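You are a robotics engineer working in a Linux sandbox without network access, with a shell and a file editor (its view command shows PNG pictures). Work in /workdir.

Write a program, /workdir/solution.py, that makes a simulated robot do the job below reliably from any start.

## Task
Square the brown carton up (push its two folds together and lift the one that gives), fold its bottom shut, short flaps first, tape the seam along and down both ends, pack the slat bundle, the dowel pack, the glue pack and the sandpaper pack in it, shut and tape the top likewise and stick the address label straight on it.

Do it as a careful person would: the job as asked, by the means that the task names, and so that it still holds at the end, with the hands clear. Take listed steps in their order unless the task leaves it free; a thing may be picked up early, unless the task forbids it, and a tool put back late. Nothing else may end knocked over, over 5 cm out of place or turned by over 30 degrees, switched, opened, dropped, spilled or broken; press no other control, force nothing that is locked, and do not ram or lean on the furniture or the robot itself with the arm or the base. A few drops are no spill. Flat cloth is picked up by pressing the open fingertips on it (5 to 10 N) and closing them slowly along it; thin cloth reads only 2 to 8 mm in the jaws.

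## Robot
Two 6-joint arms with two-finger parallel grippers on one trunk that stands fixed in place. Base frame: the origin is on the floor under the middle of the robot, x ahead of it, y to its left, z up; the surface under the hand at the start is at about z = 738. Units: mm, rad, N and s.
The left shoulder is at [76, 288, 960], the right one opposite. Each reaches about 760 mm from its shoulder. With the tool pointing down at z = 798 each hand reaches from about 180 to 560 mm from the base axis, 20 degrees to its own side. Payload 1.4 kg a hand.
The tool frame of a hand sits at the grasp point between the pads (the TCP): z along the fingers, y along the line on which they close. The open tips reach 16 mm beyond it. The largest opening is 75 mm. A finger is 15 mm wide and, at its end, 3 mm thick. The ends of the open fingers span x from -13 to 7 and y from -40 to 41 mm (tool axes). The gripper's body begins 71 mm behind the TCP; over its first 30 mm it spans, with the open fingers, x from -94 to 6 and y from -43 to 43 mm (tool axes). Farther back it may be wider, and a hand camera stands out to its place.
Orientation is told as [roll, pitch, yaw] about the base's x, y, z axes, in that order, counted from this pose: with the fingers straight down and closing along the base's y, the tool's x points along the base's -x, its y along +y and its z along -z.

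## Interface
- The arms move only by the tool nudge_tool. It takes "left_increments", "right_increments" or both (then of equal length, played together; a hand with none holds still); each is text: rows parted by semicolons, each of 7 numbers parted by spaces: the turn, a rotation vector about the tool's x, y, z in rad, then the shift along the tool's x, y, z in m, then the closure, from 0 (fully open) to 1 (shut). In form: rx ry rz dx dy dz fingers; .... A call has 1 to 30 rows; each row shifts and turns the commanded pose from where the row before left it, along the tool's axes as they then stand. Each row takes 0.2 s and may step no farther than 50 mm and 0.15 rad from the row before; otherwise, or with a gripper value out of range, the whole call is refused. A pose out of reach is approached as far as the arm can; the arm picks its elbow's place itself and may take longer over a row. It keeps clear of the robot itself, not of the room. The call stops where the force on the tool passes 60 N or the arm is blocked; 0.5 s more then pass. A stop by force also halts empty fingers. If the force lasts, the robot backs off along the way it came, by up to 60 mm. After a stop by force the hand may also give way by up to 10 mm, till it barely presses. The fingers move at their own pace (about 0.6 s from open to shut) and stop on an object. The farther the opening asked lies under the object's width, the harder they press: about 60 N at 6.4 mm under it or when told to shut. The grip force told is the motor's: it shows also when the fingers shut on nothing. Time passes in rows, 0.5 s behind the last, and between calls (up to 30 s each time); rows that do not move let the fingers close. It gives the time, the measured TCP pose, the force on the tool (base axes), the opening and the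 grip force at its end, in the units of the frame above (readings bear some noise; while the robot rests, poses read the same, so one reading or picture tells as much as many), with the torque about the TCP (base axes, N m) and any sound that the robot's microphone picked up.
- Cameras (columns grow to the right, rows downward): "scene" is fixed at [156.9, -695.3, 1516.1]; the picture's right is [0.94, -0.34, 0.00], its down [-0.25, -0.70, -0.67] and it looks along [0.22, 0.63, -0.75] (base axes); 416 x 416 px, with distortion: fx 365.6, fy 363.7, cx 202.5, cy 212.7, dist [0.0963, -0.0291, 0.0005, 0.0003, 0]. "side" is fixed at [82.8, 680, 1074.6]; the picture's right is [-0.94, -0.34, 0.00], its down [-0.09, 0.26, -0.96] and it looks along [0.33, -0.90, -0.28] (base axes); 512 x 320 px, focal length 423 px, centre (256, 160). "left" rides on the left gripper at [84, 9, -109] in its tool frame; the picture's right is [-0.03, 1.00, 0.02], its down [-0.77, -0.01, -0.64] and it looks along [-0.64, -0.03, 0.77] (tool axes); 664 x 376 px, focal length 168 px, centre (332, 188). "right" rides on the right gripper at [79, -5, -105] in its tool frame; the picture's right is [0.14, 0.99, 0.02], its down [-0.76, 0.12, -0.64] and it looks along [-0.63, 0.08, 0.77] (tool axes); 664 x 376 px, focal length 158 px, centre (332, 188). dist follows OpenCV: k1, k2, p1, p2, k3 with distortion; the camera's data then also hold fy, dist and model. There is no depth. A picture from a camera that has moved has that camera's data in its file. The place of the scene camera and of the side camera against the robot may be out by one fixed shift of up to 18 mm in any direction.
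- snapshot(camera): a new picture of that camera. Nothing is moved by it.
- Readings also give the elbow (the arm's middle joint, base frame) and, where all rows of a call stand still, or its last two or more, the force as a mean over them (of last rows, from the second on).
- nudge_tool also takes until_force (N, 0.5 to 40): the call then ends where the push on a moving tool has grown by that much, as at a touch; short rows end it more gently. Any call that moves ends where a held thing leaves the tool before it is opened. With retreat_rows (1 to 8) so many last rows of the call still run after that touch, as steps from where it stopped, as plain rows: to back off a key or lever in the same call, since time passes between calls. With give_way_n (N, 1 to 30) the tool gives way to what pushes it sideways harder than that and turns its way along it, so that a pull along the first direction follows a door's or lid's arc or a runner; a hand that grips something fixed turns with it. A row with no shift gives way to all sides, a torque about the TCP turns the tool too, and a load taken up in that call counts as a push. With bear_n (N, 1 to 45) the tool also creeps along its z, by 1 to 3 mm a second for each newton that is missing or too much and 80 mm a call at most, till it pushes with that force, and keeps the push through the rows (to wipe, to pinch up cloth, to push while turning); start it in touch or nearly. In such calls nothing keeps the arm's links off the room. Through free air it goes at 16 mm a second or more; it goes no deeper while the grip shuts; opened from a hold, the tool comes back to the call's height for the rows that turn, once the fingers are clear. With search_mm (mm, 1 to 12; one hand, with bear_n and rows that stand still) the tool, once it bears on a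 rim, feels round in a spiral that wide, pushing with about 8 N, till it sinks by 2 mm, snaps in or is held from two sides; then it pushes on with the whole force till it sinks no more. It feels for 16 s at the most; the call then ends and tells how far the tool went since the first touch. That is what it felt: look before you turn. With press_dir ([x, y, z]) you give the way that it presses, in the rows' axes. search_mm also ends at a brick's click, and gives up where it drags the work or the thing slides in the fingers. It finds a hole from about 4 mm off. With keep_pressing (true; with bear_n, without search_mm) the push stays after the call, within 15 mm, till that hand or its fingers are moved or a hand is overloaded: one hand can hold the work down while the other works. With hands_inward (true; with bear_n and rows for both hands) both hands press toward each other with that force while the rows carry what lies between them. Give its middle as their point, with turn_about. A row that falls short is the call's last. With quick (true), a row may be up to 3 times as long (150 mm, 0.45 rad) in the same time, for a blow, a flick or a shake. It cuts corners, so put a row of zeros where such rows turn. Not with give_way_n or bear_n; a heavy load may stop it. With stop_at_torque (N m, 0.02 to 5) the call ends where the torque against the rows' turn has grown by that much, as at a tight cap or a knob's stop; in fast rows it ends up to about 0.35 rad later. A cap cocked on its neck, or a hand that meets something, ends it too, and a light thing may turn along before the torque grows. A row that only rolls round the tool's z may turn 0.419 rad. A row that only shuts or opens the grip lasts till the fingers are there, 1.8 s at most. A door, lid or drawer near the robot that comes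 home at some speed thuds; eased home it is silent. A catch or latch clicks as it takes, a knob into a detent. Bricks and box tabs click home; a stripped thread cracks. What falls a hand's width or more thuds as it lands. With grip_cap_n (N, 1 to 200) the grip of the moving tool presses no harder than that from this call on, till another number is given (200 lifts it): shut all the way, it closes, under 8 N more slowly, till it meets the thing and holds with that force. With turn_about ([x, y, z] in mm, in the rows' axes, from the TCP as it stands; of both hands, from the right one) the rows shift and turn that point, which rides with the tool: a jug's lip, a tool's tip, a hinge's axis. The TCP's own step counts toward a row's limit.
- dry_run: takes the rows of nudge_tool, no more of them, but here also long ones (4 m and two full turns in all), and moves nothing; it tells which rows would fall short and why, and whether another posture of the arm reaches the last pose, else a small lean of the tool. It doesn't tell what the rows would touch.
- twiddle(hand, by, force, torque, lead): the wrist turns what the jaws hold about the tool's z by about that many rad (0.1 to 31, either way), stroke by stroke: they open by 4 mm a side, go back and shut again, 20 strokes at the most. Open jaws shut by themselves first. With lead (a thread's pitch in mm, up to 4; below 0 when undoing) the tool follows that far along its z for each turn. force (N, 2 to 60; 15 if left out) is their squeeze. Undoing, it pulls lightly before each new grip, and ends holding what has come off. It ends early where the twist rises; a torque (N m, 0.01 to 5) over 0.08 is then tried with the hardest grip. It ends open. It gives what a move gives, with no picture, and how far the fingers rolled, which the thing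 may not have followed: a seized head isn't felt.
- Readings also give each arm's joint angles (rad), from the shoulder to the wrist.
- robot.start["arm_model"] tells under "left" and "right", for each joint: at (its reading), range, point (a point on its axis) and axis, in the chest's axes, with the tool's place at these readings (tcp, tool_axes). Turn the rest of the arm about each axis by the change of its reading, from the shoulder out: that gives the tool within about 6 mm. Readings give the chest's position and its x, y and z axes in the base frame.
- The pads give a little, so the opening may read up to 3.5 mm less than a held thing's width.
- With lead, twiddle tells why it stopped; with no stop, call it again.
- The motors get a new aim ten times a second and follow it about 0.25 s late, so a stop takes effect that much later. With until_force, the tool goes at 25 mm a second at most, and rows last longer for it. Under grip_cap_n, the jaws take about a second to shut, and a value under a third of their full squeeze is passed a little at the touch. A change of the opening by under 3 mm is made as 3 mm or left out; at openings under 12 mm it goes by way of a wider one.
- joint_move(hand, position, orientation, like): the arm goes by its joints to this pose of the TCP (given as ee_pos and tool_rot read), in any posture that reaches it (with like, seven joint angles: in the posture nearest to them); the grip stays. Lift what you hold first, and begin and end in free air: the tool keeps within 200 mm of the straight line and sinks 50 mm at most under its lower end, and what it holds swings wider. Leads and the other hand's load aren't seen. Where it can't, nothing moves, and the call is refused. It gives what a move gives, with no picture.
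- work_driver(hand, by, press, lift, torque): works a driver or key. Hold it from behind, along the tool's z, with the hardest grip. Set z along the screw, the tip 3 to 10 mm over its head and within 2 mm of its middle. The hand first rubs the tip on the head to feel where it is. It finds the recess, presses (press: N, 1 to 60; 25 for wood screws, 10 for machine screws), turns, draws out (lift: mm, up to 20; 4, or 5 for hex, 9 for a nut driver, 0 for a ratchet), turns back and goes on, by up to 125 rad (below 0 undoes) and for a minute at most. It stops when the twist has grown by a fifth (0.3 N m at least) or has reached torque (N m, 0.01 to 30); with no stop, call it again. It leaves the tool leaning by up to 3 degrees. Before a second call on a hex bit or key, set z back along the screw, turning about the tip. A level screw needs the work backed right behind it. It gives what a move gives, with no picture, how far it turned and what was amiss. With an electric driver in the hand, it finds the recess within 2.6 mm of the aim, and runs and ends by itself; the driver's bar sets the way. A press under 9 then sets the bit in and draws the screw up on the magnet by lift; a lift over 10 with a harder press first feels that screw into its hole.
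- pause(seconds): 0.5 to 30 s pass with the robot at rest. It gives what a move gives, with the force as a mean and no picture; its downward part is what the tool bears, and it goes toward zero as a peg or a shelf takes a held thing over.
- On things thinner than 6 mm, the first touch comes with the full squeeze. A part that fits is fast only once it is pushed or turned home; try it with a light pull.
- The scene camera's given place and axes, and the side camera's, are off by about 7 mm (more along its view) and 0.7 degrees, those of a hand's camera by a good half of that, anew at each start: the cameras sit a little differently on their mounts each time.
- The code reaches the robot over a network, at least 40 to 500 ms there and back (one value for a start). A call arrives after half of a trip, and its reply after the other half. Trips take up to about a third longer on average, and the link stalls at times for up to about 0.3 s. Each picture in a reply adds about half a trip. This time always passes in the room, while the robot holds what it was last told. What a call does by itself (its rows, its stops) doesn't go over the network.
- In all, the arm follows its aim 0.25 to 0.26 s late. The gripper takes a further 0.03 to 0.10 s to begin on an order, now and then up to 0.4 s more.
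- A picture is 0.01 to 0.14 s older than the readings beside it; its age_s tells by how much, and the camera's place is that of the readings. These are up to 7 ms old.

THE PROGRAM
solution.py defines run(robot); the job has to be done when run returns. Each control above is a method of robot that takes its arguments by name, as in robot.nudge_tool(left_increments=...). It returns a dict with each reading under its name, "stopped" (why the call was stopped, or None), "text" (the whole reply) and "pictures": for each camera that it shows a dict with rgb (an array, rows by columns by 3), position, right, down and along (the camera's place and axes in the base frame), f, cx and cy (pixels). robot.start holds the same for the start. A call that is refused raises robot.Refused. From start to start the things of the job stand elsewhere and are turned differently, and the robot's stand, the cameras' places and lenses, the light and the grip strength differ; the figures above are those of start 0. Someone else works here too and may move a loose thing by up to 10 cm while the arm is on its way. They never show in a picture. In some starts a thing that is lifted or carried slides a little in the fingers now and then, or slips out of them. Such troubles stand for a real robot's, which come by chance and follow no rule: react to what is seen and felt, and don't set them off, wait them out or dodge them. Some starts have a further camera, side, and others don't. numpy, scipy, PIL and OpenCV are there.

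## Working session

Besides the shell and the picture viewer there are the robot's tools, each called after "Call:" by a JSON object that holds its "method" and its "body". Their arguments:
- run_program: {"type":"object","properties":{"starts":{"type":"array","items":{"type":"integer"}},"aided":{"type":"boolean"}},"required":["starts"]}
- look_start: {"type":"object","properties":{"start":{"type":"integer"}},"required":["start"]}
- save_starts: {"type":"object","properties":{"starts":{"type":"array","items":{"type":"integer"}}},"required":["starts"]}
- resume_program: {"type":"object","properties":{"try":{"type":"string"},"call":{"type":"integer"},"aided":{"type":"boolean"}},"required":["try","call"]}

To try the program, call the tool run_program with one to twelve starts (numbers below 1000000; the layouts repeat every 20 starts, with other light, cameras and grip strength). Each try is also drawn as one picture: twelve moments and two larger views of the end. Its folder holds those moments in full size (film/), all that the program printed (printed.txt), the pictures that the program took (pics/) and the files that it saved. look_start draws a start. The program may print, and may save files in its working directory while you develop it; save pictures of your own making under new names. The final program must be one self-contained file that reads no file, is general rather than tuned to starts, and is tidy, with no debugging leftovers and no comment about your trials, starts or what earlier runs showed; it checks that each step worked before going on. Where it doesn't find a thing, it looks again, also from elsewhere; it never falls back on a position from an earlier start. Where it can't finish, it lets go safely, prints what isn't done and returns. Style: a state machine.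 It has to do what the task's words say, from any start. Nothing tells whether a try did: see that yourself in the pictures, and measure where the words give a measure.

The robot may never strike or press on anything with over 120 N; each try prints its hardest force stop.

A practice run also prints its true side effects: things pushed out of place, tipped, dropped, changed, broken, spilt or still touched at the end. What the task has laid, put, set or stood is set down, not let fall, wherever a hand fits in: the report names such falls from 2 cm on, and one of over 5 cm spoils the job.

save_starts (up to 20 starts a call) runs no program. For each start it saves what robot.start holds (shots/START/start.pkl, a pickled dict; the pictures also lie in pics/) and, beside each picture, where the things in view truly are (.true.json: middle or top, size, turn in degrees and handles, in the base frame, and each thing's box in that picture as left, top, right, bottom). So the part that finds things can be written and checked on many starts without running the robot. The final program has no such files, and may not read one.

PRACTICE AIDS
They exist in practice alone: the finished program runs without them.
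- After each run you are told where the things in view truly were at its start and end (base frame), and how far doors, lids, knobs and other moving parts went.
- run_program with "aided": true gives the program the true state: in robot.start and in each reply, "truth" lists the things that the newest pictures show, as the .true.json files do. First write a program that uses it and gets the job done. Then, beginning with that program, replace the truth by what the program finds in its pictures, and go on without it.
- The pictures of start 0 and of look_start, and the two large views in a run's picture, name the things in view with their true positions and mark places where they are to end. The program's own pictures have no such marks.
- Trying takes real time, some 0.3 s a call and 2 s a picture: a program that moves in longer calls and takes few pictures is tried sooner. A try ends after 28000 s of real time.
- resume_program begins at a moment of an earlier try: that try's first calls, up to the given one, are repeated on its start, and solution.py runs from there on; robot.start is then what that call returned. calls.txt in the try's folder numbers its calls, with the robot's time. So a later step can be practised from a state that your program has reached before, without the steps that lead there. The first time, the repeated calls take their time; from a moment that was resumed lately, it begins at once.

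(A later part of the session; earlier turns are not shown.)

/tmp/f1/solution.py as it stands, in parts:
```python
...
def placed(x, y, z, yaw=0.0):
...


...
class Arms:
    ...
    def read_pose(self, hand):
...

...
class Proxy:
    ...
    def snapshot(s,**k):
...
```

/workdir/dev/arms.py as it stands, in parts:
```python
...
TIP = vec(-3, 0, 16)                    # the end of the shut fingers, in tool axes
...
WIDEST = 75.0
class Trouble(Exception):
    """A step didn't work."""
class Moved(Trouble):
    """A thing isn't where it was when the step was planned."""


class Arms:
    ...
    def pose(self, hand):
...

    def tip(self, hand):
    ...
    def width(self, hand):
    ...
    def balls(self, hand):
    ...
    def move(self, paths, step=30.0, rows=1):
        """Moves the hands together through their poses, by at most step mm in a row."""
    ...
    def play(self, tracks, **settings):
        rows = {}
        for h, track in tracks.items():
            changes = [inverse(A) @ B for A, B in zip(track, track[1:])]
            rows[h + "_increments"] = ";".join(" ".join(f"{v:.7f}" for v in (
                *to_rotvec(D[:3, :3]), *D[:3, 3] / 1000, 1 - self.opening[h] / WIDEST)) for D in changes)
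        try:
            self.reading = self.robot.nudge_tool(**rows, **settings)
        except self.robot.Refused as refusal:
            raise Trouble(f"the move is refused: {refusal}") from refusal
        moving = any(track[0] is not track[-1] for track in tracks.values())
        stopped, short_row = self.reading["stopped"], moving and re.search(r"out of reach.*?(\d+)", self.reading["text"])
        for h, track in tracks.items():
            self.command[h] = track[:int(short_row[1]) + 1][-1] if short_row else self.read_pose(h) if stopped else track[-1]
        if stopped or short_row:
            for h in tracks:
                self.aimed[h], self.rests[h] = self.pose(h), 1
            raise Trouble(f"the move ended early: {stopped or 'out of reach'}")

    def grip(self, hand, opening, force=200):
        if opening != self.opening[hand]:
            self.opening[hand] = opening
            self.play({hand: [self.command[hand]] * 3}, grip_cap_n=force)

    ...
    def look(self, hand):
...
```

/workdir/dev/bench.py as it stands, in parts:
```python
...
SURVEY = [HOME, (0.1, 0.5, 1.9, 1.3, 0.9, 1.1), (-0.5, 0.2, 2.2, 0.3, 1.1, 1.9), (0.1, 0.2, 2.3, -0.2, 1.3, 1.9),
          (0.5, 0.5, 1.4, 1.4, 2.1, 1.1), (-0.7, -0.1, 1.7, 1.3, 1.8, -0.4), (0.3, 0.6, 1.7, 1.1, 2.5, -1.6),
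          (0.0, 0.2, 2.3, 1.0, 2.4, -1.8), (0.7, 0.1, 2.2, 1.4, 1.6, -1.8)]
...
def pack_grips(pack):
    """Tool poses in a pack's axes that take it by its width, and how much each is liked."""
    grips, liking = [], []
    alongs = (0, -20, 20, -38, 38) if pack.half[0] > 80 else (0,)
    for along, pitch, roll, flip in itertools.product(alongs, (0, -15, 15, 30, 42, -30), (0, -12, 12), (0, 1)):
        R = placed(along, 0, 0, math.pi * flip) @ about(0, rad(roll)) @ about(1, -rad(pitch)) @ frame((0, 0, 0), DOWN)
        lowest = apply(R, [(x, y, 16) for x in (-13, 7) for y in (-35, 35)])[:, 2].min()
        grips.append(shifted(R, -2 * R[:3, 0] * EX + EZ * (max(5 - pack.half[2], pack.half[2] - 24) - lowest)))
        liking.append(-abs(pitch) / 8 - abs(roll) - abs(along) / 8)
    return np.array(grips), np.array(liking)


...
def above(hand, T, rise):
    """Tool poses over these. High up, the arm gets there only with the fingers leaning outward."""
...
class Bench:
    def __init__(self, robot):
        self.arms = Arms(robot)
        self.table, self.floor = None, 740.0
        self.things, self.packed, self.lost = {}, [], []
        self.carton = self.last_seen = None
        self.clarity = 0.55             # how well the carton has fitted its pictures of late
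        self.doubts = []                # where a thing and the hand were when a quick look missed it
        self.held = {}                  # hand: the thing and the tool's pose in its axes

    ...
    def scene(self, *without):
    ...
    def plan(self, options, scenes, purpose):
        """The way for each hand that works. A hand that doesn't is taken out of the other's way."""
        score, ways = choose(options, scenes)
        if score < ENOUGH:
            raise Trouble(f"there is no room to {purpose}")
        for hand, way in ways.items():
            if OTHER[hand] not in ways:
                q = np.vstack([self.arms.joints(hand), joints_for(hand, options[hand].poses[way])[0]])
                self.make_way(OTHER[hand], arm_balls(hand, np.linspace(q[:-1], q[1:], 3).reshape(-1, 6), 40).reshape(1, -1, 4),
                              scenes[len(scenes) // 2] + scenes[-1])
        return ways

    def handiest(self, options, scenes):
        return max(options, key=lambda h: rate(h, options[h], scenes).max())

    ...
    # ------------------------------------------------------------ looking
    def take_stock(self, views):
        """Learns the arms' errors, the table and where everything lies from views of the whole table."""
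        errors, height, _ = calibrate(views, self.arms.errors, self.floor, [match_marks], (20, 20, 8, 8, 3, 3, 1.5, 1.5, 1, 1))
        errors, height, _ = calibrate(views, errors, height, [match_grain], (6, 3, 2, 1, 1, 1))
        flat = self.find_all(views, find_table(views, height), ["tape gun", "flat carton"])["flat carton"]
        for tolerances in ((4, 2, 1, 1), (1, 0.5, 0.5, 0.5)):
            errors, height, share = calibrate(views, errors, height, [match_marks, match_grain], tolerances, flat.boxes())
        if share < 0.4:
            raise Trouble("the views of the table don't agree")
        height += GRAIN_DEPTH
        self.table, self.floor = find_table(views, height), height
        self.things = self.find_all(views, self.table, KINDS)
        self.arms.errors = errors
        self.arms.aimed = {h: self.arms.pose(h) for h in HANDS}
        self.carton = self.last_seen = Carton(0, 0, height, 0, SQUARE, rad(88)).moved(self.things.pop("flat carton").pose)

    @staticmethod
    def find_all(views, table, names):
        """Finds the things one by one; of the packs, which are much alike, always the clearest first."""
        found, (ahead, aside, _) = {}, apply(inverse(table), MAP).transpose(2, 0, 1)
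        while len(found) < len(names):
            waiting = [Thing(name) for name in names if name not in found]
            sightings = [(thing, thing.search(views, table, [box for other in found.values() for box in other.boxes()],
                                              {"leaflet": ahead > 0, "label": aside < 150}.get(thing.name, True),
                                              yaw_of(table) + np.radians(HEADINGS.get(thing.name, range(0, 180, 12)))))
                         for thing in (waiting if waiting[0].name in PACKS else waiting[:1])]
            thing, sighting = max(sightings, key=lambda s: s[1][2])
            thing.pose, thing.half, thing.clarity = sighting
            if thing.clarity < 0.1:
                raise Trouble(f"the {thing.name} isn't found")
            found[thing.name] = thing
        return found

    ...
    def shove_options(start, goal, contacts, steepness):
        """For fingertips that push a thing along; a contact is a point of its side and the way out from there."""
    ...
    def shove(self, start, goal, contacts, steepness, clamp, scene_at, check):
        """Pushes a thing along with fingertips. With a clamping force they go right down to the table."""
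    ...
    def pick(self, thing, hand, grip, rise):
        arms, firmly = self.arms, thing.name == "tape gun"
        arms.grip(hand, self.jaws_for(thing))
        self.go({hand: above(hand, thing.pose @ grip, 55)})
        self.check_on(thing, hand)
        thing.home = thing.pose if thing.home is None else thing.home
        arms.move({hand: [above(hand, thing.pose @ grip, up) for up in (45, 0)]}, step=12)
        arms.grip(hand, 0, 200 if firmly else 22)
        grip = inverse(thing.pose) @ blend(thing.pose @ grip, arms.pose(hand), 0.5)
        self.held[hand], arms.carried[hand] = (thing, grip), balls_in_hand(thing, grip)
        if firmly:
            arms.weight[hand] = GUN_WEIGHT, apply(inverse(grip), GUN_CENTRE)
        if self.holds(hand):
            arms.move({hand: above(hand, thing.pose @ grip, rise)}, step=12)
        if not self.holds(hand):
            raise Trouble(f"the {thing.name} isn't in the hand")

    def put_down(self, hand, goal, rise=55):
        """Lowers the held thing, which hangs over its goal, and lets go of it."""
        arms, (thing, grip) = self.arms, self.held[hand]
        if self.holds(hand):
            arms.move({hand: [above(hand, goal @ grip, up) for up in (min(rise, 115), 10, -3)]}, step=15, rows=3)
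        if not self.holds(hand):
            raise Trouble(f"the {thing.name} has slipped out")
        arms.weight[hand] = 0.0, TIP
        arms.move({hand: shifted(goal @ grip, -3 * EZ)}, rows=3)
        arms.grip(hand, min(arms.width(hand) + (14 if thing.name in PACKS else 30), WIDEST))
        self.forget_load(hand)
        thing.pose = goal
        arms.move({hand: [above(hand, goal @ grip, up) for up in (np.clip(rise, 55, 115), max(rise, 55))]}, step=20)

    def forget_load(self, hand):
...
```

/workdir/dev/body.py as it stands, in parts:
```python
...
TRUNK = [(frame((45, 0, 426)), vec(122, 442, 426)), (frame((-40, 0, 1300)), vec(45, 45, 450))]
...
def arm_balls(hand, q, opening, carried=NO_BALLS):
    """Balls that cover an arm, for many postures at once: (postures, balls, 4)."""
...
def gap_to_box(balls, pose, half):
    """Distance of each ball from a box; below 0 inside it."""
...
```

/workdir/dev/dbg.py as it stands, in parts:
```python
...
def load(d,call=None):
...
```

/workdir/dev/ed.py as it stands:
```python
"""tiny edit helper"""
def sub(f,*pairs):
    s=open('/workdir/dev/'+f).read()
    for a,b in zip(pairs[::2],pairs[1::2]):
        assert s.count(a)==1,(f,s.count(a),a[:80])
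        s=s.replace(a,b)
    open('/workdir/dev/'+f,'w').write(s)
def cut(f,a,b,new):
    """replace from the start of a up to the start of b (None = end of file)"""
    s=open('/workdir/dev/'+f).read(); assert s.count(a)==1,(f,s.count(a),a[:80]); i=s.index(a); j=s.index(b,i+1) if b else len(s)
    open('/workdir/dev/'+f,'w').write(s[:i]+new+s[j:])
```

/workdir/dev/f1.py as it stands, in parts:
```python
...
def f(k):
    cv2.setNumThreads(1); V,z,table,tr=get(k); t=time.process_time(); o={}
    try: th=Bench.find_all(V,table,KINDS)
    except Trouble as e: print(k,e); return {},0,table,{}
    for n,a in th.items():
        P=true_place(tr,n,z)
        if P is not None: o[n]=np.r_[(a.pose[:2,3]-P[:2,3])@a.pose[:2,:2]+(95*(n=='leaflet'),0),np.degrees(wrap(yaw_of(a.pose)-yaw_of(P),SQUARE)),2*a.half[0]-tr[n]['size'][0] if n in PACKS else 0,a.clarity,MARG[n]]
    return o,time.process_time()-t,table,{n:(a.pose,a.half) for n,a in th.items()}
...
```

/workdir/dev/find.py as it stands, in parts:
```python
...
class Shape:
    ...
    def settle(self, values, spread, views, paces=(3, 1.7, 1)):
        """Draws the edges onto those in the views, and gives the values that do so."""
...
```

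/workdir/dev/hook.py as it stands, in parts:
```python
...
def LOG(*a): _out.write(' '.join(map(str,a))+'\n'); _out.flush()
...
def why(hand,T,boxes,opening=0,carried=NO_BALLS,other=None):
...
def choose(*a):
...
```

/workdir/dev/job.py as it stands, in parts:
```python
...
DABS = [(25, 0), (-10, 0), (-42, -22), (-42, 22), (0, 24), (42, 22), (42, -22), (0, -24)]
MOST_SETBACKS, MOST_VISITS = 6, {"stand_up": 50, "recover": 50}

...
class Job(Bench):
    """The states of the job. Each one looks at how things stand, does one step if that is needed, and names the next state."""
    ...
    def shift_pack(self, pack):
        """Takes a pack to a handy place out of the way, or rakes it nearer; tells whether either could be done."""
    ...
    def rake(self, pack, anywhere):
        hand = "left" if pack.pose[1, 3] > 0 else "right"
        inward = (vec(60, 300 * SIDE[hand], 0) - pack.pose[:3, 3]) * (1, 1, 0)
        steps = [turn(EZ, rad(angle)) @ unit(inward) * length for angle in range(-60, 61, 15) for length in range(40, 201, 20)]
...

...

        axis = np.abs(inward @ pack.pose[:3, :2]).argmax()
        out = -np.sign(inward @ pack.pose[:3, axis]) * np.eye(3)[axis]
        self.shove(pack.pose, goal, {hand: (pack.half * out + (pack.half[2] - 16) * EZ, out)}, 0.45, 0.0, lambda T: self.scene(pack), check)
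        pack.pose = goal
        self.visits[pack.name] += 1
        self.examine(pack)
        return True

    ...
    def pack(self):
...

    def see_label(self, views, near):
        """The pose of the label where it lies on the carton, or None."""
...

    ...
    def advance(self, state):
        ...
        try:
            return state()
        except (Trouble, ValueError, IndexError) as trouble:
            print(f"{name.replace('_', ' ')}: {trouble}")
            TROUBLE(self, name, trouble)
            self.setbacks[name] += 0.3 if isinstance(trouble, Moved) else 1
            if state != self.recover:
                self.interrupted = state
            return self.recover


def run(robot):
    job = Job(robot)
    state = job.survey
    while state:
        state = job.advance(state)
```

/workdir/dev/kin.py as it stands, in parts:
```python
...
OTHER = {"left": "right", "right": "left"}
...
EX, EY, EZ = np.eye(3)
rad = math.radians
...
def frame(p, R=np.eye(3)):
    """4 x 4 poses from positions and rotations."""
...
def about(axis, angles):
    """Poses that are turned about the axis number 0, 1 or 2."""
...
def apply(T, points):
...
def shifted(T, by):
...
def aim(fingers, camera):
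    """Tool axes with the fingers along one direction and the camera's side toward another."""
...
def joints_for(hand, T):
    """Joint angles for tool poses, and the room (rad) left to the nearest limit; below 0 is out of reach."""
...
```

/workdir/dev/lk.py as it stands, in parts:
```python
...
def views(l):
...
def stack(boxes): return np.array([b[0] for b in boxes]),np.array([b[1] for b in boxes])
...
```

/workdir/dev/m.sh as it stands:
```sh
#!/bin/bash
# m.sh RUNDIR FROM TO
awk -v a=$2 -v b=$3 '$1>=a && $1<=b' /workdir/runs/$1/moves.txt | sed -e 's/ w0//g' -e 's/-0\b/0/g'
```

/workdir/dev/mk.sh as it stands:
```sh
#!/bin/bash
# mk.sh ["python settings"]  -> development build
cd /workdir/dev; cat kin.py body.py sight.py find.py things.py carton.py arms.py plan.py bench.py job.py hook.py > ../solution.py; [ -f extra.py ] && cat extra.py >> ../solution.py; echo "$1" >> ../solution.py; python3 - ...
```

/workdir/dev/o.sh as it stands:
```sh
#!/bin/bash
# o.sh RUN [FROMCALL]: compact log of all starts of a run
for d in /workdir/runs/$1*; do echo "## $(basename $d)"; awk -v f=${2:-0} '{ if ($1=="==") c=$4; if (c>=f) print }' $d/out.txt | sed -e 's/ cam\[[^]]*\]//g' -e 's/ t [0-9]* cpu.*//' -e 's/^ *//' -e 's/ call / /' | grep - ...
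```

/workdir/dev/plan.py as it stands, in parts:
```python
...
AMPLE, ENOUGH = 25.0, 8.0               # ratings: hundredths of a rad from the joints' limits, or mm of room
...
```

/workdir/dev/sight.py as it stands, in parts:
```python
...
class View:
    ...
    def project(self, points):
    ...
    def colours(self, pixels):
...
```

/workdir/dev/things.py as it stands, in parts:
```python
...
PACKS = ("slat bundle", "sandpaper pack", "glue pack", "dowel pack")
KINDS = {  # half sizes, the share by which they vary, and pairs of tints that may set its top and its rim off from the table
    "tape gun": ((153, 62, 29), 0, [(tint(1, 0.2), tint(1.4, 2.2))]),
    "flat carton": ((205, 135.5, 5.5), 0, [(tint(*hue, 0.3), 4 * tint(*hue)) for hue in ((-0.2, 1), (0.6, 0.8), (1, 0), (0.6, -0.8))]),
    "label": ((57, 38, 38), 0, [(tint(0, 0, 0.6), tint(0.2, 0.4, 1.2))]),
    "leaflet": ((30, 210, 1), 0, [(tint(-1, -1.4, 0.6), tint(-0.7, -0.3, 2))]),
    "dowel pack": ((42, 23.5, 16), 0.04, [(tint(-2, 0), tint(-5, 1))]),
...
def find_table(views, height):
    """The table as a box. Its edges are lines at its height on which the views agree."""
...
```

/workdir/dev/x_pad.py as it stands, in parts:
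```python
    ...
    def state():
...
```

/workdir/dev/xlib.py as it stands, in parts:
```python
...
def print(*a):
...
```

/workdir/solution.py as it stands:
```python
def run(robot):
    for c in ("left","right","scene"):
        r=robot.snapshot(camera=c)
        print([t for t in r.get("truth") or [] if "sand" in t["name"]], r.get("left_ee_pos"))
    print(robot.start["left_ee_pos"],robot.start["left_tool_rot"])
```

View /workdir/pics/z.png

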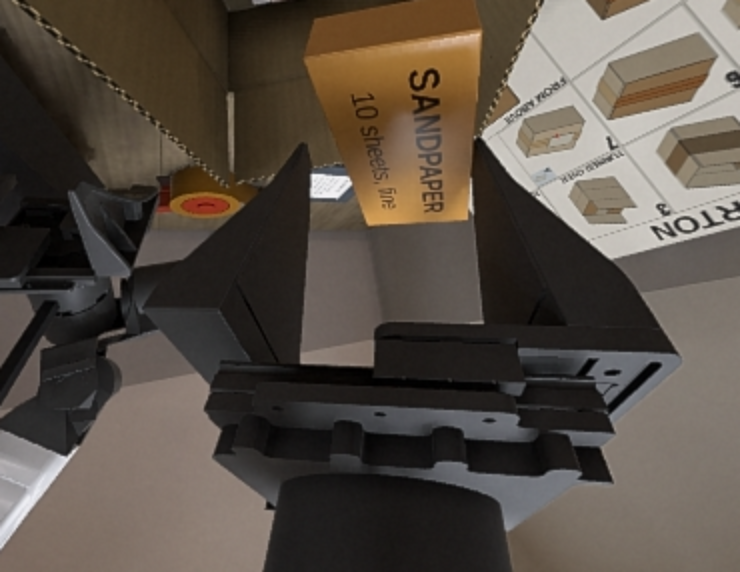

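```bash
cd /workdir/dev; ./mk.sh "TROUBLES=30"; sed -n 74,111p body.py; cat > q3.py <<'E'
from dbg import *
j=load('083_start149',107); p=j.things['dowel pack']
_go=j.go
def go(g):
    for h,T in g.items():
        why(h,T,j.scene(p),50,j.arms.carried[h],j.arms.balls(OTHER[h]))
        b=arm_balls(h,joints_for(h,T)[0],50,j.arms.carried[h]); d=gap_to_box(b,*TRUNK[0])[0]; i=d.argsort()[:4]; print(i-len(j.arms.carried[h]),d[i],b[0,i])
    _go(g)
j.go=go
j.shift_pack(p)
E
python3 q3.py; grep -h "out of reach" /workdir/runs/0[678]*/out.txt | grep '>>' | sed -e 's/.*(row [0-9]*: //' | cut -c1-50 | sort | uniq -c; grep -l "out of reach" /workdir/runs/0[678]*/out.txt; sed -n '/^class View/,/^def /p' sight.py
```

```text
def gap_to_self(hand, balls):
    """Least distance of an arm from the trunk, and of its hand from its own upper arm."""
    foot = np.broadcast_to(vec(60, 300 * SIDE[hand], 900, 55), (len(balls), 1, 4))
    return np.minimum(gap_between(balls[:, :-13], np.concatenate([balls[:, -6:], foot], 1)), gap_to_boxes(balls[:, :-3], TRUNK))


def find_path(start, goal, gap, margin):
    """Postures from start to goal that keep clear, by two trees that grow toward each other; None if there is none."""
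    low, high = JOINT_LOW + (0, 0, 0.4, 0.03, 0.2, 0.03), JOINT_HIGH - (0, 0, 0.03, 0.03, 0.2, 0.03)
    ends = np.array([start, goal])
    end_gaps = np.minimum(gap(ends) - 3, margin)

    def free(a, b):
        q = np.linspace(a, b, int(np.abs(a - b).max() / 0.03) + 2)
        from_ends = np.abs(q[:, None] - ends).max(-1)
        return (gap(q) >= np.minimum(margin, (end_gaps + 70 * from_ends).min(1))).all()

    path = [start, goal] if free(start, goal) else None
    trees, rng = ([[start]], [[goal]]), np.random.default_rng(0)
    for attempt in range(1500):
        if path:
            break
        tree, other = trees[attempt % 2], trees[1 - attempt % 2]
        q = np.clip(start + rng.random() * (goal - start) + rng.normal(size=6) * rng.uniform(0.1, 0.9), low, high)
        branch = min(tree, key=lambda b: np.abs(b[-1] - q).sum())
        q = branch[-1] + (q - branch[-1]) * min(1.0, 0.5 / np.abs(q - branch[-1]).max())
        if free(branch[-1], q):
            tree.append(branch + [q])
            meet = min(other, key=lambda b: np.abs(b[-1] - q).sum())
            if free(q, meet[-1]):
                path = (tree[-1] + meet[::-1])[::1 if attempt % 2 == 0 else -1]
    if path and len(path) > 2:
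        path = [q for a, b in zip(path, path[1:]) for q in np.linspace(a, b, 4, endpoint=False)] + [goal]
        for _ in range(60):
            i, j = sorted(rng.choice(len(path), 2, replace=False))
            if free(path[i], path[j]):
                path[i:j + 1] = np.linspace(path[i], path[j], j - i + 1)
    return path
   1 plan move the dowel pack 17 l az-40 tilt43 cam[-3 7 -7]
     why left [616 -28 825] az-40 tilt43 cam[-3 7 -7] q [0.53, 1.15, 0.81, 0.43, 1.45, -0.43] m 0.30 self 80 box 0 ball 0 gap 70 other 445
[39 38 37 36] [66 87 109 134] [[77 290 960 42]
 [119 265 981 42]
 [160 241 1003 42]
 [202 216 1024 42]]
     why left [229 -303 825] az-67 tilt43 cam[0 8 -7] q [1.34, 1.06, 0.99, 0.34, 1.69, -0.18] m 0.52 self 8 box 0 ball -2 gap 51 other 47
[26  4 15  3] [8 20 20 25] [[199 -168 852 24]
 [202 -284 861 17]
 [185 -262 890 22]
 [202 -313 856 11]]
      1 TROUBLE 116 clear_space the move ended early: out 
      1 TROUBLE 139 clear_space the move ended early: out 
      1 TROUBLE 184 clear_space the move ended early: out 
      1 TROUBLE 206 clear_space the move ended early: out 
      4 the arm can't take that pose from this posture; sh
      1 the arm would meet the other arm; short by 4.0 mm 
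      1 the arm would meet the other arm; short by 9.0 mm 
      4 the arm would meet the robot's body; short by 4.0 
      1 the arm would meet the robot's body; short by 9.0 
/workdir/runs/070_start50/out.txt
/workdir/runs/070_start73/out.txt
/workdir/runs/073_start110/out.txt
/workdir/runs/079_start10/out.txt
/workdir/runs/083_start149/out.txt
class View:
    """A picture from a hand's camera. Its colours are logarithms, so that shade leaves their differences alone."""

    def __init__(self, hand, picture, tool, joints, openings):
        self.hand, self.image, self.f = hand, np.log(np.float32(picture["rgb"]) + 8), picture["f"]
        self.centre = vec(picture["cx"], picture["cy"]) - 0.5
        axes = Rotation.from_matrix(np.column_stack([picture[k] for k in ("right", "down", "along")])).as_matrix()
        self.mount = inverse(tool) @ frame(picture["position"], axes)
        self.joints, self.openings = joints, openings

    def pose_with(self, errors):
        e = errors[self.hand]
        return frame(e[12:]) @ tool_pose(self.hand, self.joints[self.hand] + e[:6]) @ self.mount @ frame(e[6:9], from_rotvec(e[9:12]))

    def place(self, errors, carried={}):
        """Sets the camera's true pose and marks the pixels that the robot doesn't hide."""
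        self.pose = self.pose_with(errors)
        balls = np.vstack([arm_balls(h, self.joints[h] + errors[h][:6], self.openings[h] + 16, carried.get(h, NO_BALLS))[0]
                           + (*errors[h][12:], 0) for h in HANDS])
        rows, columns = self.image.shape[:2]
        rays = self.rays(np.stack(np.meshgrid(np.arange(1.5, columns, 4), np.arange(1.5, rows, 4)), -1))
        rays /= np.linalg.norm(rays, axis=-1, keepdims=True)
        toward = apply(inverse(self.pose), balls[:, :3])
        distance = np.linalg.norm(toward, axis=1)
        radius = balls[:, 3] + 3 + 0.03 * distance
        clear = distance > radius + 25
        hidden = (rays @ toward[clear].T > np.sqrt(distance[clear] ** 2 - radius[clear] ** 2)).any(-1)
        if self.pose[2, 3] > 900 or self.pose[0, 3] > 170:
            plate = first_hit(self.pose[:3, 3], rays.reshape(-1, 3) @ self.pose[:3, :3].T, frame([(0, 0, 825)]), vec((170, 445, 65)))
            hidden |= np.isfinite(plate).reshape(hidden.shape)
        self.free = cv2.resize(np.uint8(~hidden), (columns, rows), interpolation=cv2.INTER_NEAREST)
        return self

    def rays(self, pixels):
        return np.concatenate([(pixels - self.centre) / self.f, np.ones(pixels.shape[:-1] + (1,))], -1)

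    def project(self, points):
        p = (points - self.pose[:3, 3]) @ self.pose[:3, :3]
        return np.float32(p[..., :2] / np.maximum(p[..., 2:], 1.0) * self.f + self.centre)

    def colours(self, pixels):
        return cv2.remap(self.image, pixels, None, cv2.INTER_LINEAR, borderMode=cv2.BORDER_REPLICATE)

    def shows(self, pixels):
        return cv2.remap(self.free, pixels.reshape(-1, *pixels.shape[-2:]), None, cv2.INTER_NEAREST).reshape(pixels.shape[:-1]) > 0


PLAN_STEP, PLAN_CORNER = 1.5, vec(100, -700)


def plan_points(pixels, height):
```

```bash
cd /workdir/dev; cp job.py job_083.bak; cp bench.py bench_083.bak; grep -n "def apart" -A6 kin.py; python3 - <<'E'
from ed import *
sub('arms.py','''    def grip(self, hand, opening, force=200):''','''    def settle(self, hand):
        """Moves the hand on by as much as the joints' friction has kept it from its aim."""
        self.move({hand: shifted(self.aimed[hand], np.clip(apply(self.aimed[hand], TIP) - self.tip(hand), -9, 9))}, rows=2)

    def grip(self, hand, opening, force=200):''')
sub('bench.py',
'max(5 - pack.half[2], pack.half[2] - 24)','max(5 - pack.half[2], pack.half[2] - 24) - abs(roll) / 4',
'''        self.held = {}  ''','''        self.mishaps = []               # the hands' aims when the step in work went wrong
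        self.held = {}  ''',
'''        score, ways = choose(options, scenes)
''','''        options = {h: o._replace(liking=o.liking - 25 * self.has_failed(h, o.poses)) for h, o in options.items()}
        score, ways = choose(options, scenes)
''',
'''    def handiest(self''','''    def has_failed(self, hand, ways):
        """How often each way has gone wrong in this step."""
        return sum(((np.linalg.norm(ways[..., :3, 3] - aims[hand][:3, 3], axis=-1) < 60)
                    & (np.linalg.norm(ways[..., :3, :3] - aims[hand][:3, :3], axis=(-1, -2)) < 0.6)).any(-1) for aims in self.mishaps)

    def handiest(self''',
'''    def take_stock(self, views):
        """Learns the arms' errors, the table and where everything lies from views of the whole table."""
''','''    def take_stock(self, views):
        """Learns the arms' errors, the table and where everything lies from one or more rounds of views of the whole table."""
        latest = views[-2 * len(SURVEY):]
        least = 0.33 * len(latest) / len(views)
''',
'self.find_all(views, find_table(views, height), ["tape gun", "flat carton"])','self.find_all(latest, find_table(views, height), ["tape gun", "flat carton"], 0.1)',
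'self.find_all(views, self.table, KINDS)','self.find_all(latest, self.table, KINDS, max(least, 0.1))',
'def find_all(views, table, names):','def find_all(views, table, names, least):',
'if thing.clarity < 0.1:','if thing.clarity < least:',
'''        arms.grip(hand, 0, 200 if firmly else 22)
''','''        if not firmly:
            arms.settle(hand)
        arms.grip(hand, 0, 200 if firmly else 22)
''',
'''        arms.weight[hand] = 0.0, TIP
        arms.move({hand: shifted(goal @ grip, -3 * EZ)}, rows=3)
        arms.grip(hand, min(arms.width(hand) + (14 if thing.name in PACKS else 30), WIDEST))
        self.forget_load(hand)
        thing.pose = goal
        arms.move({hand: [above(hand, goal @ grip, up) for up in (np.clip(rise, 55, 115), max(rise, 55))]}, step=20)
''','''        if thing.name in PACKS:
            arms.settle(hand)
        else:
            arms.weight[hand] = 0.0, TIP
            arms.move({hand: shifted(goal @ grip, -3 * EZ)}, rows=3)
        arms.grip(hand, min(arms.width(hand) + (14 if thing.name in PACKS else 30), WIDEST))
        self.forget_load(hand)
        thing.pose = goal
        if thing.name in PACKS:
            self.part_with(thing, hand, goal @ grip)
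        arms.move({hand: [above(hand, goal @ grip, up) for up in (np.clip(rise, 55, 115), max(rise, 55))]}, step=20)

    def part_with(self, pack, hand, T):
        """Lifts the open hand a little from a pose. A pack that clings to a finger is set down again and twisted off."""
        arms, before = self.arms, self.arms.look(hand)
        top = apply(pack.pose, np.stack(np.meshgrid(np.linspace(-0.9, 0.9, 30), np.linspace(-0.8, 0.8, 15), 1), -1)[:, :, 0] * pack.half)
        pixels = before.project(top)
        for twist in (8, -8, 14, -14):
            arms.move({hand: above(hand, T, 22)}, step=8)
            after = arms.look(hand)
            came, stayed = (np.std(after.colours(p) - before.colours(pixels), axis=(0, 1)).sum() for p in (pixels, after.project(top)))
            LOG("     part %.2f %.2f" % (came, stayed), "CLINGS" * int(came < 0.6 * stayed))
            if came >= 0.6 * stayed:
                return
            arms.move({hand: [shifted(T, -8 * EZ), shifted(T @ frame(TIP) @ about(1, rad(twist)) @ frame(-TIP), -12 * EZ), T]}, step=4)
        self.lost.append(pack)
        raise Trouble(f"the {pack.name} clings to a finger")
''')
sub('job.py',
'''MOST_SETBACKS, MOST_VISITS = 6, {"stand_up": 50, "recover": 50}''','''MOST_SETBACKS, MOST_VISITS = 6, {"clear_space": 35, "stand_up": 60, "ready_gun": 35, "pack": 40, "recover": 70}''',
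'''        try:
            return state()
        except (Trouble, ValueError, IndexError) as trouble:
''','''        try:
            following = state()
        except (Trouble, ValueError, IndexError) as trouble:
''',
'''                self.interrupted = state
            return self.recover
''','''                self.interrupted = state
                self.mishaps += [] if isinstance(trouble, Moved) else [dict(self.arms.aimed)]
            return self.recover
        self.setbacks[name] = 0
        if state == self.interrupted:
            self.mishaps = []
        return following
''',
'''        axis = np.abs(inward @ pack.pose[:3, :2]).argmax()
        out = -np.sign(inward @ pack.pose[:3, axis]) * np.eye(3)[axis]
        self.shove(pack.pose, goal, {hand: (pack.half * out + (pack.half[2] - 16) * EZ, out)}, 0.45, 0.0, lambda T: self.scene(pack), check)
''','''        axis = np.abs(inward @ pack.pose[:3, :2]).argmax()
        out = -np.sign(inward @ pack.pose[:3, axis]) * np.eye(3)[axis]
        contacts = {hand: (pack.half * out + (pack.half[2] - 16) * EZ, out)}
        if choose(self.shove_options(pack.pose, goal, contacts, 0.45)[0], [self.scene(pack)] * 5)[0] < ENOUGH:
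            return False
        self.shove(pack.pose, goal, contacts, 0.45, 0.0, lambda T: self.scene(pack), check)
''')
sub('f1.py','Bench.find_all(V,table,KINDS)','Bench.find_all(V,table,KINDS,0.1)')
sub('hook.py','''    def see_label(s''','''    def part_with(s,*a): return None if FAKE else Job.part_with(s,*a)
    def see_label(s''')
E
grep -n "find_all" *.py | grep -v -e clean_ -e bench.py; sed -i "s/-e BARE/-e BARE -e CLINGS/" a.sh
./mk.sh "TROUBLES=30; RESUME=('/workdir/runs/083_start142',500,None); STOP=('fold_short',0); Arms.settle=lambda s,h: s.move({h:s.aimed[h]},rows=3) if s.opening[h]==0 else None"; python3 smoke.py | tail -5
```

```text
95:def apart(A, B):
96-    """How far two poses differ, in mm; a turn counts as it shows 120 mm from its axis."""
97-    return np.linalg.norm(A[:3, 3] - B[:3, 3]) + 120 * np.linalg.norm(to_rotvec(A[:3, :3].T @ B[:3, :3]))
98-
99-
100-def wrap(angle, period=2 * math.pi):
101-    return (angle + period / 2) % period - period / 2
f1.py:11:    try: th=Bench.find_all(V,table,KINDS,0.1)
071_start93 slat 93; recove 3; sand 4; glue 85; dowe 2; lay_ou 2; lay_ou 2; square 3; square 3; stand_ 6; stand_ False 200
   label (12 -6 y-5) q0.70 None
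071_start87 slat 3; sand 4; glue 5; dowe 5; lay_ou 7; lay_ou 5; square 1; square 3; stand_ 2; stand_ 4; fold_s 3; fold_s 3; fold_l 3; fold_l 1; tape 3; tape 6; check_ 4; turn_r 2; turn_r 3; tip_ov 2; tip_ov 2; pack 3; pack 2; labe 3; lay_la 2; label; check_ 2
```

```bash
cd /workdir/dev; python3 - <<'E'
from ed import *
sub('arms.py','''            raise Trouble(f"the move ended early: {stopped or 'out of reach'}")''','''            raise (Moved if "left the tool" in str(stopped) else Trouble)(f"the move ended early: {stopped or 'out of reach'}")''',
'''"""A thing isn't where it was when the step was planned."""''','''"""A thing has moved or slipped since the step was planned."""''')
E
./mk.sh "TROUBLES=30; RESUME=('/workdir/runs/083_start142',500,None); STOP=('fold_short',0); Arms.settle=lambda s,h: s.move({h:s.aimed[h]},rows=3) if s.opening[h]==0 else None"
cat /workdir/runs/0{71,73,79,82,83}_*/printed.txt | grep ':' | sed -e 's/row [0-9]*//' -e 's/; the comm.*//' | cut -c1-110 | sort | uniq -c | sort -rn | head -50
```

```text
      8 square: the right fingers have slipped off the fold
      8 pack: the move ended early: stopped in  (left hand): the held thing left the tool
      7 recover: the tape gun isn't found
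      6 ready gun: there is no room to move the tape gun
      6 clear space: the slat bundle has moved
      5 tape: the move ended early: stopped in  (right hand): the held thing left the tool
      5 clear space: the move ended early: stopped in  (left hand): the held thing left the tool
      5 clear space: the dowel pack has moved
      4 tape: there is no room to tape the seam
      4 ready gun: the tape gun isn't found
      4 fold short: there is no room to crease a flap
      4 clear space: there is no room to push it along
      4 clear space: the move ended early: out of reach
      3 stand up: the flap isn't between the fingers
      3 recover: the carton isn't found
      3 lay out: the fingers have come down on something
      3 clear space: the sandpaper pack isn't in the hand
      3 clear space: the glue pack has moved
      2 x right: the tape gun has moved
      2 x right: the move ended early: out of reach
      2 tip over: the carton has slipped out
      2 tape: the tape gun has moved
      2 ready gun: the tape gun has moved
      2 Not done: squaring the carton, shutting and taping its bottom, packing it, shutting and taping its top, sticki
      1 tape: the move ended early: out of reach
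      1 stand up: there is no room to push it along
      1 stand up: the right arm met something on its way
      1 stand up: the carton has moved
      1 return gun: the tape gun has moved
      1 recover: the move ended early: stopped in  (right hand): the held thing left the tool
      1 recover: the left arm met something on its way
      1 press label: there is no room to press the label
      1 pack: the sandpaper pack isn't in the hand
      1 pack: the dowel pack isn't in the hand
      1 clear space: the sandpaper pack has moved
      1 clear space: the move ended early: stopped in  (right hand): the held thing left the tool
      1 check tape: the carton isn't found
      1 Not done: the label isn't seen to lie straight on the carton.
      1 Not done: shutting and taping its bottom, packing it, shutting and taping its top, sticking the label on
```

Call:
{"method": "resume_program", "body": {"try": "083_start142", "call": 500, "aided": true}}

```text
start 142: the program ran to its end; ended at 1230 s after 56 calls; force stops 0; side effects: none; picture: runs/085_start142/film.png
truly, at the start (base frame, mm): brown carton middle [310.0, -5.0, 750.0], turned -101.0 degrees; slat bundle middle [300.0, 189.0, 760.0], turned 173.0 degrees; brown carton inside top [267.0, 4.0, 837.0], turned -101.0 degrees; dowel pack middle [563.0, 44.0, 764.0], turned 70.0 degrees; glue pack middle [467.0, 284.0, 765.0], turned -17.0 degrees; sandpaper pack middle [375.0, 353.0, 760.0], turned -146.0 degrees; address label middle [450.0, -384.0, 824.0], turned -101.0 degrees; brown carton back wall middle [278.0, -172.0, 760.0], turned to 178.0 degrees (shut 90.0, open 0.0); brown carton left wall middle [317.0, 29.0, 757.0], turned to 2.0 degrees (shut 90.0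, open 0.0); brown carton back bottom flap middle [185.0, -154.0, 760.0], turned to 0.0 degrees (shut 90.0, open 0.0); brown carton front bottom flap middle [218.0, 13.0, 750.0], turned to 0.0 degrees (shut 90.0, open 0.0); brown carton left bottom flap middle [229.0, 47.0, 757.0], turned to 0.0 degrees (shut 90.0, open 0.0); brown carton left top flap middle [405.0, 12.0, 757.0], turned to 0.0 degrees (shut 90.0, open 0.0); brown carton back top flap middle [370.0, -190.0, 760.0], turned to 0.0 degrees (shut 90.0, open 0.0); brown carton front top flap middle [402.0, -23.0, 750.0], turned to 0.0 degrees (shut 90.0, open 0.0); red tape gun middle [244.0, -445.0, 777.0], turned 3.0 degrees
truly, at the end (base frame, mm): brown carton middle [288.0, -44.0, 801.0], turned 112.0 degrees; slat bundle middle [340.0, -26.0, 767.0], turned 112.0 degrees; brown carton inside top [368.0, -12.0, 756.0], turned 112.0 degrees; dowel pack middle [406.0, -17.0, 795.0], turned 112.0 degrees; glue pack middle [346.0, -43.0, 796.0], turned -69.0 degrees; sandpaper pack middle [408.0, -20.0, 767.0], turned -68.0 degrees; address label middle [450.0, -384.0, 824.0], turned -101.0 degrees; brown carton left top flap middle [413.0, -123.0, 891.0], turned to 0.9 degrees (shut 90.0, open 0.0); brown carton right top flap middle [322.0, 101.0, 891.0], turned to 1.2 degrees (shut 90.0, open 0.0); brown carton back top flap middle [451.0, 24.0, 894.0], turned to -4.9 degrees (shut 90.0, open 0.0); brown carton front top flap middle [287.0, -45.0, 895.0], turned to -0.9 degrees (shut 90.0, open 0.0); brown carton left wall middle [413.0, -124.0, 801.0], turned to 89.0 degrees (shut 90.0, open 0.0); brown carton left bottom flap middle [396.0, -84.0, 754.0], turned to 90.0 degrees (shut 90.0, open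 0.0); brown carton right wall middle [322.0, 102.0, 801.0], turned to 89.0 degrees (shut 90.0, open 0.0); brown carton back wall middle [448.0, 23.0, 801.0], turned to 91.0 degrees (shut 90.0, open 0.0); label feeder middle [475.0, -389.0, 786.0], turned -101.0 degrees
truly, parts that move: brown carton back wall turns from 90 (shut) to 0 (open) degrees: 178 at the start, 45 to 178 on the way, 91 at the end; brown carton left wall turns from 90 (shut) to 0 (open) degrees: 2 at the start, 2 to 135 on the way, 89 at the end; brown carton back bottom flap turns from 90 (shut) to 0 (open) degrees: 0 at the start, -21.4 to 90.4 on the way, 90.3 at the end; brown carton front bottom flap turns from 90 (shut) to 0 (open) degrees: 0 at the start, -4.1 to 90.5 on the way, 90.3 at the end; brown carton left bottom flap turns from 90 (shut) to 0 (open) degrees: 0 at the start, 0 to 161.9 on the way, 90 at the end; brown carton left top flap turns from 90 (shut) to 0 (open) degrees: 0 at the start, 0 to 0.9 on the way, 0.9 at the end; brown carton back top flap turns from 90 (shut) to 0 (open) degrees: 0 at the start, -20.7 to 3.7 on the way, -4.9 at the end; brown carton front top flap turns from 90 (shut) to 0 (open) degrees: 0 at the start, -0.9 to 2.7 on the way, -0.9 at the end
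```

```bash
cd /workdir/dev; ./o.sh 085; ./m.sh 085_start142 500 530
```

```text
## 085_start142
== pack 500
500 plan pack the sandpaper pack 45 l az-60 tilt15
part 2.00 1.15 
== pack 517
517 plan pack the glue pack 46 l az100 tilt15
part 2.13 0.86 
== pack 535
535 plan pack the dowel pack 46 l az-81 tilt15
part 1.64 0.95 
556 inspect C(370 -10 y-68 p0 s-1|2 -6 0 -2) q0.55
== pack 556
== fold_short 556
STOP fold_short
501 l [355 -50 250] e[-1 1 0] F[0 0 0] w75
502 l [544 450 71] e[-1 0 9] F[1 1 0] w75
504 l [545 452 18] e[2 1 10] F[0 0 -1] w75
505 l [544 451 14] e[0 0 7] F[1 0 1] w50
506 l [540 449 62] e[-3 -2 -4] F[-1 0 0] w50
507 l [406 -31 239] e[-1 0 1] F[-1 1 0] w50
510 l [404 -32 238] e[-1 2 0] F[1 -1 0] w50
511 l [411 -26 27] e[0 1 8] F[-1 0 0] w50
512 l [411 -27 27] e[0 1 9] F[0 -1 1] w50
513 l [410 -26 24] e[0 2 6] F[0 0 0] w64
515 l [408 -27 41] e[-1 2 -2] F[0 0 0] w64
517 l [406 -34 240] e[0 -1 2] F[0 -2 1] w64
518 l [405 -35 240] e[0 -1 3] F[1 -1 0] w67
519 l [482 391 77] e[5 2 10] F[1 0 1] w67
521 l [481 391 22] e[3 2 9] F[0 0 0] w67
522 l [479 392 20] e[2 2 8] F[0 0 0] w38
523 l [475 390 72] e[-3 0 0] F[0 0 -1] w38
524 l [364 -47 246] e[10 8 3] F[0 -1 -1] w38
525 l [353 -55 245] e[-1 0 2] F[0 1 -1] w38
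528 l [352 -54 243] e[-1 0 0] F[1 -1 -1] w38
529 l [350 -52 54] e[-1 0 8] F[1 -1 4] w38
530 l [351 -52 54] e[0 1 8] F[0 0 1] w38
```

```bash
cd /workdir/dev; cat mk.sh; cat > extra.py <<'E'
def x_part(s):
    a=s.arms; r=a.robot; r.n=513; a.reading=r.r.start; a.command['left']=a.read_pose('left'); a.opening['left']=64.; a.aimed['left']=a.pose('left')
    p=s.things['sandpaper pack']; p.pose=placed(408,-20,767,rad(-68))
    s.part_with(p,'left',a.pose('left'))
    a.move({'left':shifted(a.aimed['left'],60*EZ)},step=20); r.snapshot(camera='left'); LOG(r.fresh.get('sandpaper pack'))
Job.x_part=x_part
E
./mk.sh "TROUBLES=1; RESUME=('/workdir/runs/083_start142',500,'x_part')"; rm extra.py; tail -12 /workdir/solution.py
```

```text
#!/bin/bash
# mk.sh ["python settings"]  -> development build
cd /workdir/dev; cat kin.py body.py sight.py find.py things.py carton.py arms.py plan.py bench.py job.py hook.py > ../solution.py; [ -f extra.py ] && cat extra.py >> ../solution.py; echo "$1" >> ../solution.py; python3 -m py_compile ../solution.py
        else: LOG('DONE')
    except Exception: LOG('CRASH',traceback.format_exc()[-900:])
    pickle.dump(states,open('states.pkl','wb'))
    if SAVE and not FAKE: pickle.dump(Dev.looks,open('looks.pkl','wb'))
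RESUME=None; STOP=('',0); TROUBLES=3; TRUE_CARTON=False; SAVE=True
def x_part(s):
    a=s.arms; r=a.robot; r.n=513; a.reading=r.r.start; a.command['left']=a.read_pose('left'); a.opening['left']=64.; a.aimed['left']=a.pose('left')
    p=s.things['sandpaper pack']; p.pose=placed(408,-20,767,rad(-68))
    s.part_with(p,'left',a.pose('left'))
    a.move({'left':shifted(a.aimed['left'],60*EZ)},step=20); r.snapshot(camera='left'); LOG(r.fresh.get('sandpaper pack'))
Job.x_part=x_part
TROUBLES=1; RESUME=('/workdir/runs/083_start142',500,'x_part')
```

Call:
{"method": "resume_program", "body": {"try": "083_start142", "call": 513, "aided": true}}

```text
start 142: the program ran to its end; ended at 1163 s after 8 calls; force stops 0; side effects: none; picture: runs/086_start142/film.png
truly, at the start (base frame, mm): brown carton middle [310.0, -5.0, 750.0], turned -101.0 degrees; slat bundle middle [300.0, 189.0, 760.0], turned 173.0 degrees; brown carton inside top [267.0, 4.0, 837.0], turned -101.0 degrees; dowel pack middle [563.0, 44.0, 764.0], turned 70.0 degrees; glue pack middle [467.0, 284.0, 765.0], turned -17.0 degrees; sandpaper pack middle [375.0, 353.0, 760.0], turned -146.0 degrees; address label middle [450.0, -384.0, 824.0], turned -101.0 degrees; brown carton back wall middle [278.0, -172.0, 760.0], turned to 178.0 degrees (shut 90.0, open 0.0); brown carton left wall middle [317.0, 29.0, 757.0], turned to 2.0 degrees (shut 90.0, open 0.0); brown carton back bottom flap middle [185.0, -154.0, 760.0], turned to 0.0 degrees (shut 90.0, open 0.0); brown carton front bottom flap middle [218.0, 13.0, 750.0], turned to 0.0 degrees (shut 90.0, open 0.0); brown carton left bottom flap middle [229.0, 47.0, 757.0], turned to 0.0 degrees (shut 90.0, open 0.0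); brown carton left top flap middle [405.0, 12.0, 757.0], turned to 0.0 degrees (shut 90.0, open 0.0); brown carton back top flap middle [370.0, -190.0, 760.0], turned to 0.0 degrees (shut 90.0, open 0.0); brown carton front top flap middle [402.0, -23.0, 750.0], turned to 0.0 degrees (shut 90.0, open 0.0); red tape gun middle [244.0, -445.0, 777.0], turned 3.0 degrees
truly, at the end (base frame, mm): brown carton middle [288.0, -44.0, 801.0], turned 112.0 degrees; slat bundle middle [340.0, -25.0, 768.0], turned 112.0 degrees; brown carton inside top [369.0, -11.0, 756.0], turned 112.0 degrees; dowel pack middle [561.0, 237.0, 764.0], turned 100.0 degrees; glue pack middle [479.0, 378.0, 765.0], turned 100.0 degrees; sandpaper pack middle [410.0, -22.0, 767.0], turned -63.0 degrees; address label middle [450.0, -384.0, 824.0], turned -101.0 degrees; brown carton back top flap middle [451.0, 25.0, 894.0], turned to -4.8 degrees (shut 90.0, open 0.0); brown carton back wall middle [448.0, 24.0, 801.0], turned to 91.0 degrees (shut 90.0, open 0.0); brown carton left top flap middle [414.0, -122.0, 891.0], turned to 0.9 degrees (shut 90.0, open 0.0); brown carton back bottom flap middle [408.0, 8.0, 750.0], turned to 90.3 degrees (shut 90.0, open 0.0); brown carton left wall middle [414.0, -123.0, 801.0], turned to 89.0 degrees (shut 90.0, open 0.0); brown carton front top flap middle [289.0, -44.0, 895.0], turned to 0.5 degrees (shut 90.0, open 0.0); brown carton left bottom flap middle [397.0, -83.0, 754.0], turned to 90.0 degrees (shut 90.0, open 0.0); brown carton front bottom flap middle [328.0, -28.0, 750.0], turned to 90.3 degrees (shut 90.0, open 0.0); brown carton right top flap middle [322.0, 102.0, 891.0], turned to 1.2 degrees (shut 90.0, open 0.0)
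truly, parts that move: brown carton back wall turns from 90 (shut) to 0 (open) degrees: 178 at the start, 91 to 178 on the way, 91 at the end; brown carton left wall turns from 90 (shut) to 0 (open) degrees: 2 at the start, 2 to 89 on the way, 89 at the end; brown carton back bottom flap turns from 90 (shut) to 0 (open) degrees: 0 at the start, 0 to 90.3 on the way, 90.3 at the end; brown carton front bottom flap turns from 90 (shut) to 0 (open) degrees: 0 at the start, 0 to 90.4 on the way, 90.3 at the end; brown carton left bottom flap turns from 90 (shut) to 0 (open) degrees: 0 at the start, 0 to 90.7 on the way, 90 at the end; brown carton left top flap turns from 90 (shut) to 0 (open) degrees: 0 at the start, 0 to 0.9 on the way, 0.9 at the end; brown carton back top flap turns from 90 (shut) to 0 (open) degrees: 0 at the start, -4.8 to 0 on the way, -4.8 at the end; brown carton front top flap turns from 90 (shut) to 0 (open) degrees: 0 at the start, 0 to 0.5 on the way, 0.5 at the end
```

```bash
cd /workdir/dev; ./o.sh 086; ./m.sh 086_start142 500 540
```

```text
## 086_start142
== x_part 500
part 0.58 1.09 CLINGS
part 1.52 1.31 
{'name': 'sandpaper pack', 'centre': [410.0, -22.0, 767.0], 'size': [99.0, 52.0, 24.0], 'yaw': -63.0, 'tilt': 4, 'foot_top_z': [752.0, 782.0]}
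DONE
515 l [406 -25 35] e[-4 3 -14] F[-1 -1 -1] w64
517 l [409 -28 22] e[-2 -1 -6] F[2 -2 0] w64
518 l [407 -27 39] e[-2 2 -11] F[0 0 -1] w64
520 l [407 -27 99] e[-2 2 -11] F[-1 0 0] w64
```

```bash
cd /workdir/dev; sed -i 's/came < 0.6 \* stayed/came < 0.85 * stayed/; s/came >= 0.6 \* stayed/came >= 0.85 * stayed/' bench.py; for f in $(grep -l "pack the move ended early" /workdir/runs/0[678]*/out.txt); do echo $f; grep -B1 -A7 "TROUBLE.* pack the move ended early" $f | grep -v -e inspect -e '==' -e TROUBLE | sed -e 's/the commanded pose is now the measured one//' -e 's/C([^)]*)//' | cut -c1-130; done
```

```text
/workdir/runs/071_start80/out.txt
   >> 481 stopped in row 5 (left hand): the held thing left the tool; 
     peek 482 axis 180   [245 365 64] [335 -224 159]
   497 see slat  2 True (235 343 y-102) d11 err [-1 1 0] fit 0.77/0.61
   497 plan pack the slat bundle 43 l az78 tilt15 cam[-2 -9 -3]
   501 see slat  1 True (234 341 y-102) d3 err [-2 -1 -0] fit 0.62/0.61
/workdir/runs/071_start95/out.txt
   >> 623 stopped in row 5 (left hand): the held thing left the tool; 
     peek 624 axis 180   [556 329 72] [213 -133 224]
   638 see glue  2 True (549 320 y79) d7 err [1 1 0] fit 0.65/0.91
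   638 plan pack the glue pack 45 l az79 tilt15 cam[-2 -9 -3]
   642 see glue  1 True (549 318 y79) d3 err [1 -1 -0] fit 0.92/0.91
/workdir/runs/073_start104/out.txt
   >> 556 heard: thud stopped in row 5 (left hand): the held thing left the tool; 
     peek 557 axis 180   [554 108 168] [349 -219 208]
   572 see dowel 2 True (567 158 y135) d59 err [2 2 1] fit 0.89/0.93
   572 plan pack the dowel pack 41 l az-45 tilt15 cam[-7 7 -3]
   576 see dowel 1 True (576 157 y134) d10 err [11 1 0] fit 0.80/0.93
/workdir/runs/073_start110/out.txt
   >> 584 heard: thud stopped in row 8 (left hand): the held thing left the tool; 
     peek 585 axis 180   [514 203 168] [253 -228 163]
   598 see glue  2 True (505 264 y-29) d65 err [1 0 -0] fit 0.92/0.93
   598 plan pack the glue pack 47 l az-29 tilt15 cam[-8 5 -3]
   602 see glue  1 True (505 266 y-29) d2 err [1 2 -0] fit 0.84/0.93
/workdir/runs/083_start128/out.txt
   >> 588 heard: thud stopped in row 6 (left hand): the held thing left the tool; 
     peek 589 axis 180   [560 80 175] [218 -126 224]
   604 see glue  2 True (573 126 y-59) d50 err [-0 -0 -0] fit 0.73/0.57
   605 plan pack the glue pack 30 l az-22 tilt19 cam[-4 9 -3]
   609 see glue  1 True (573 127 y-59) d2 err [-0 1 -0] fit 0.74/0.57
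/workdir/runs/083_start155/out.txt
   >> 566 heard: thud stopped in row 14 (left hand): the held thing left the tool; 
     peek 567 axis 180   [527 70 215] [208 -132 221]
   582 see dowel 2 True (544 69 y32) d46 err [1 1 -0] fit 0.80/0.92
   582 plan move the dowel pack 38 l az-58 tilt12 cam[-8 -5 0]
   586 see dowel 1 True (543 66 y32) d4 err [0 -2 -0] fit 0.88/0.92
   >> 590 stopped in row 10 (left hand): the held thing left the tool; 
     peek 591 axis 180   [553 222 66] [214 -155 231]
   607 see dowel 2 True (547 201 y77) d22 err [-0 3 1] fit 0.89/0.92
   607 plan pack the dowel pack 47 l az77 tilt15 cam[-2 -9 -3]
   612 see dowel 1 True (546 196 y76) d6 err [-1 -2 0] fit 0.81/0.92
```

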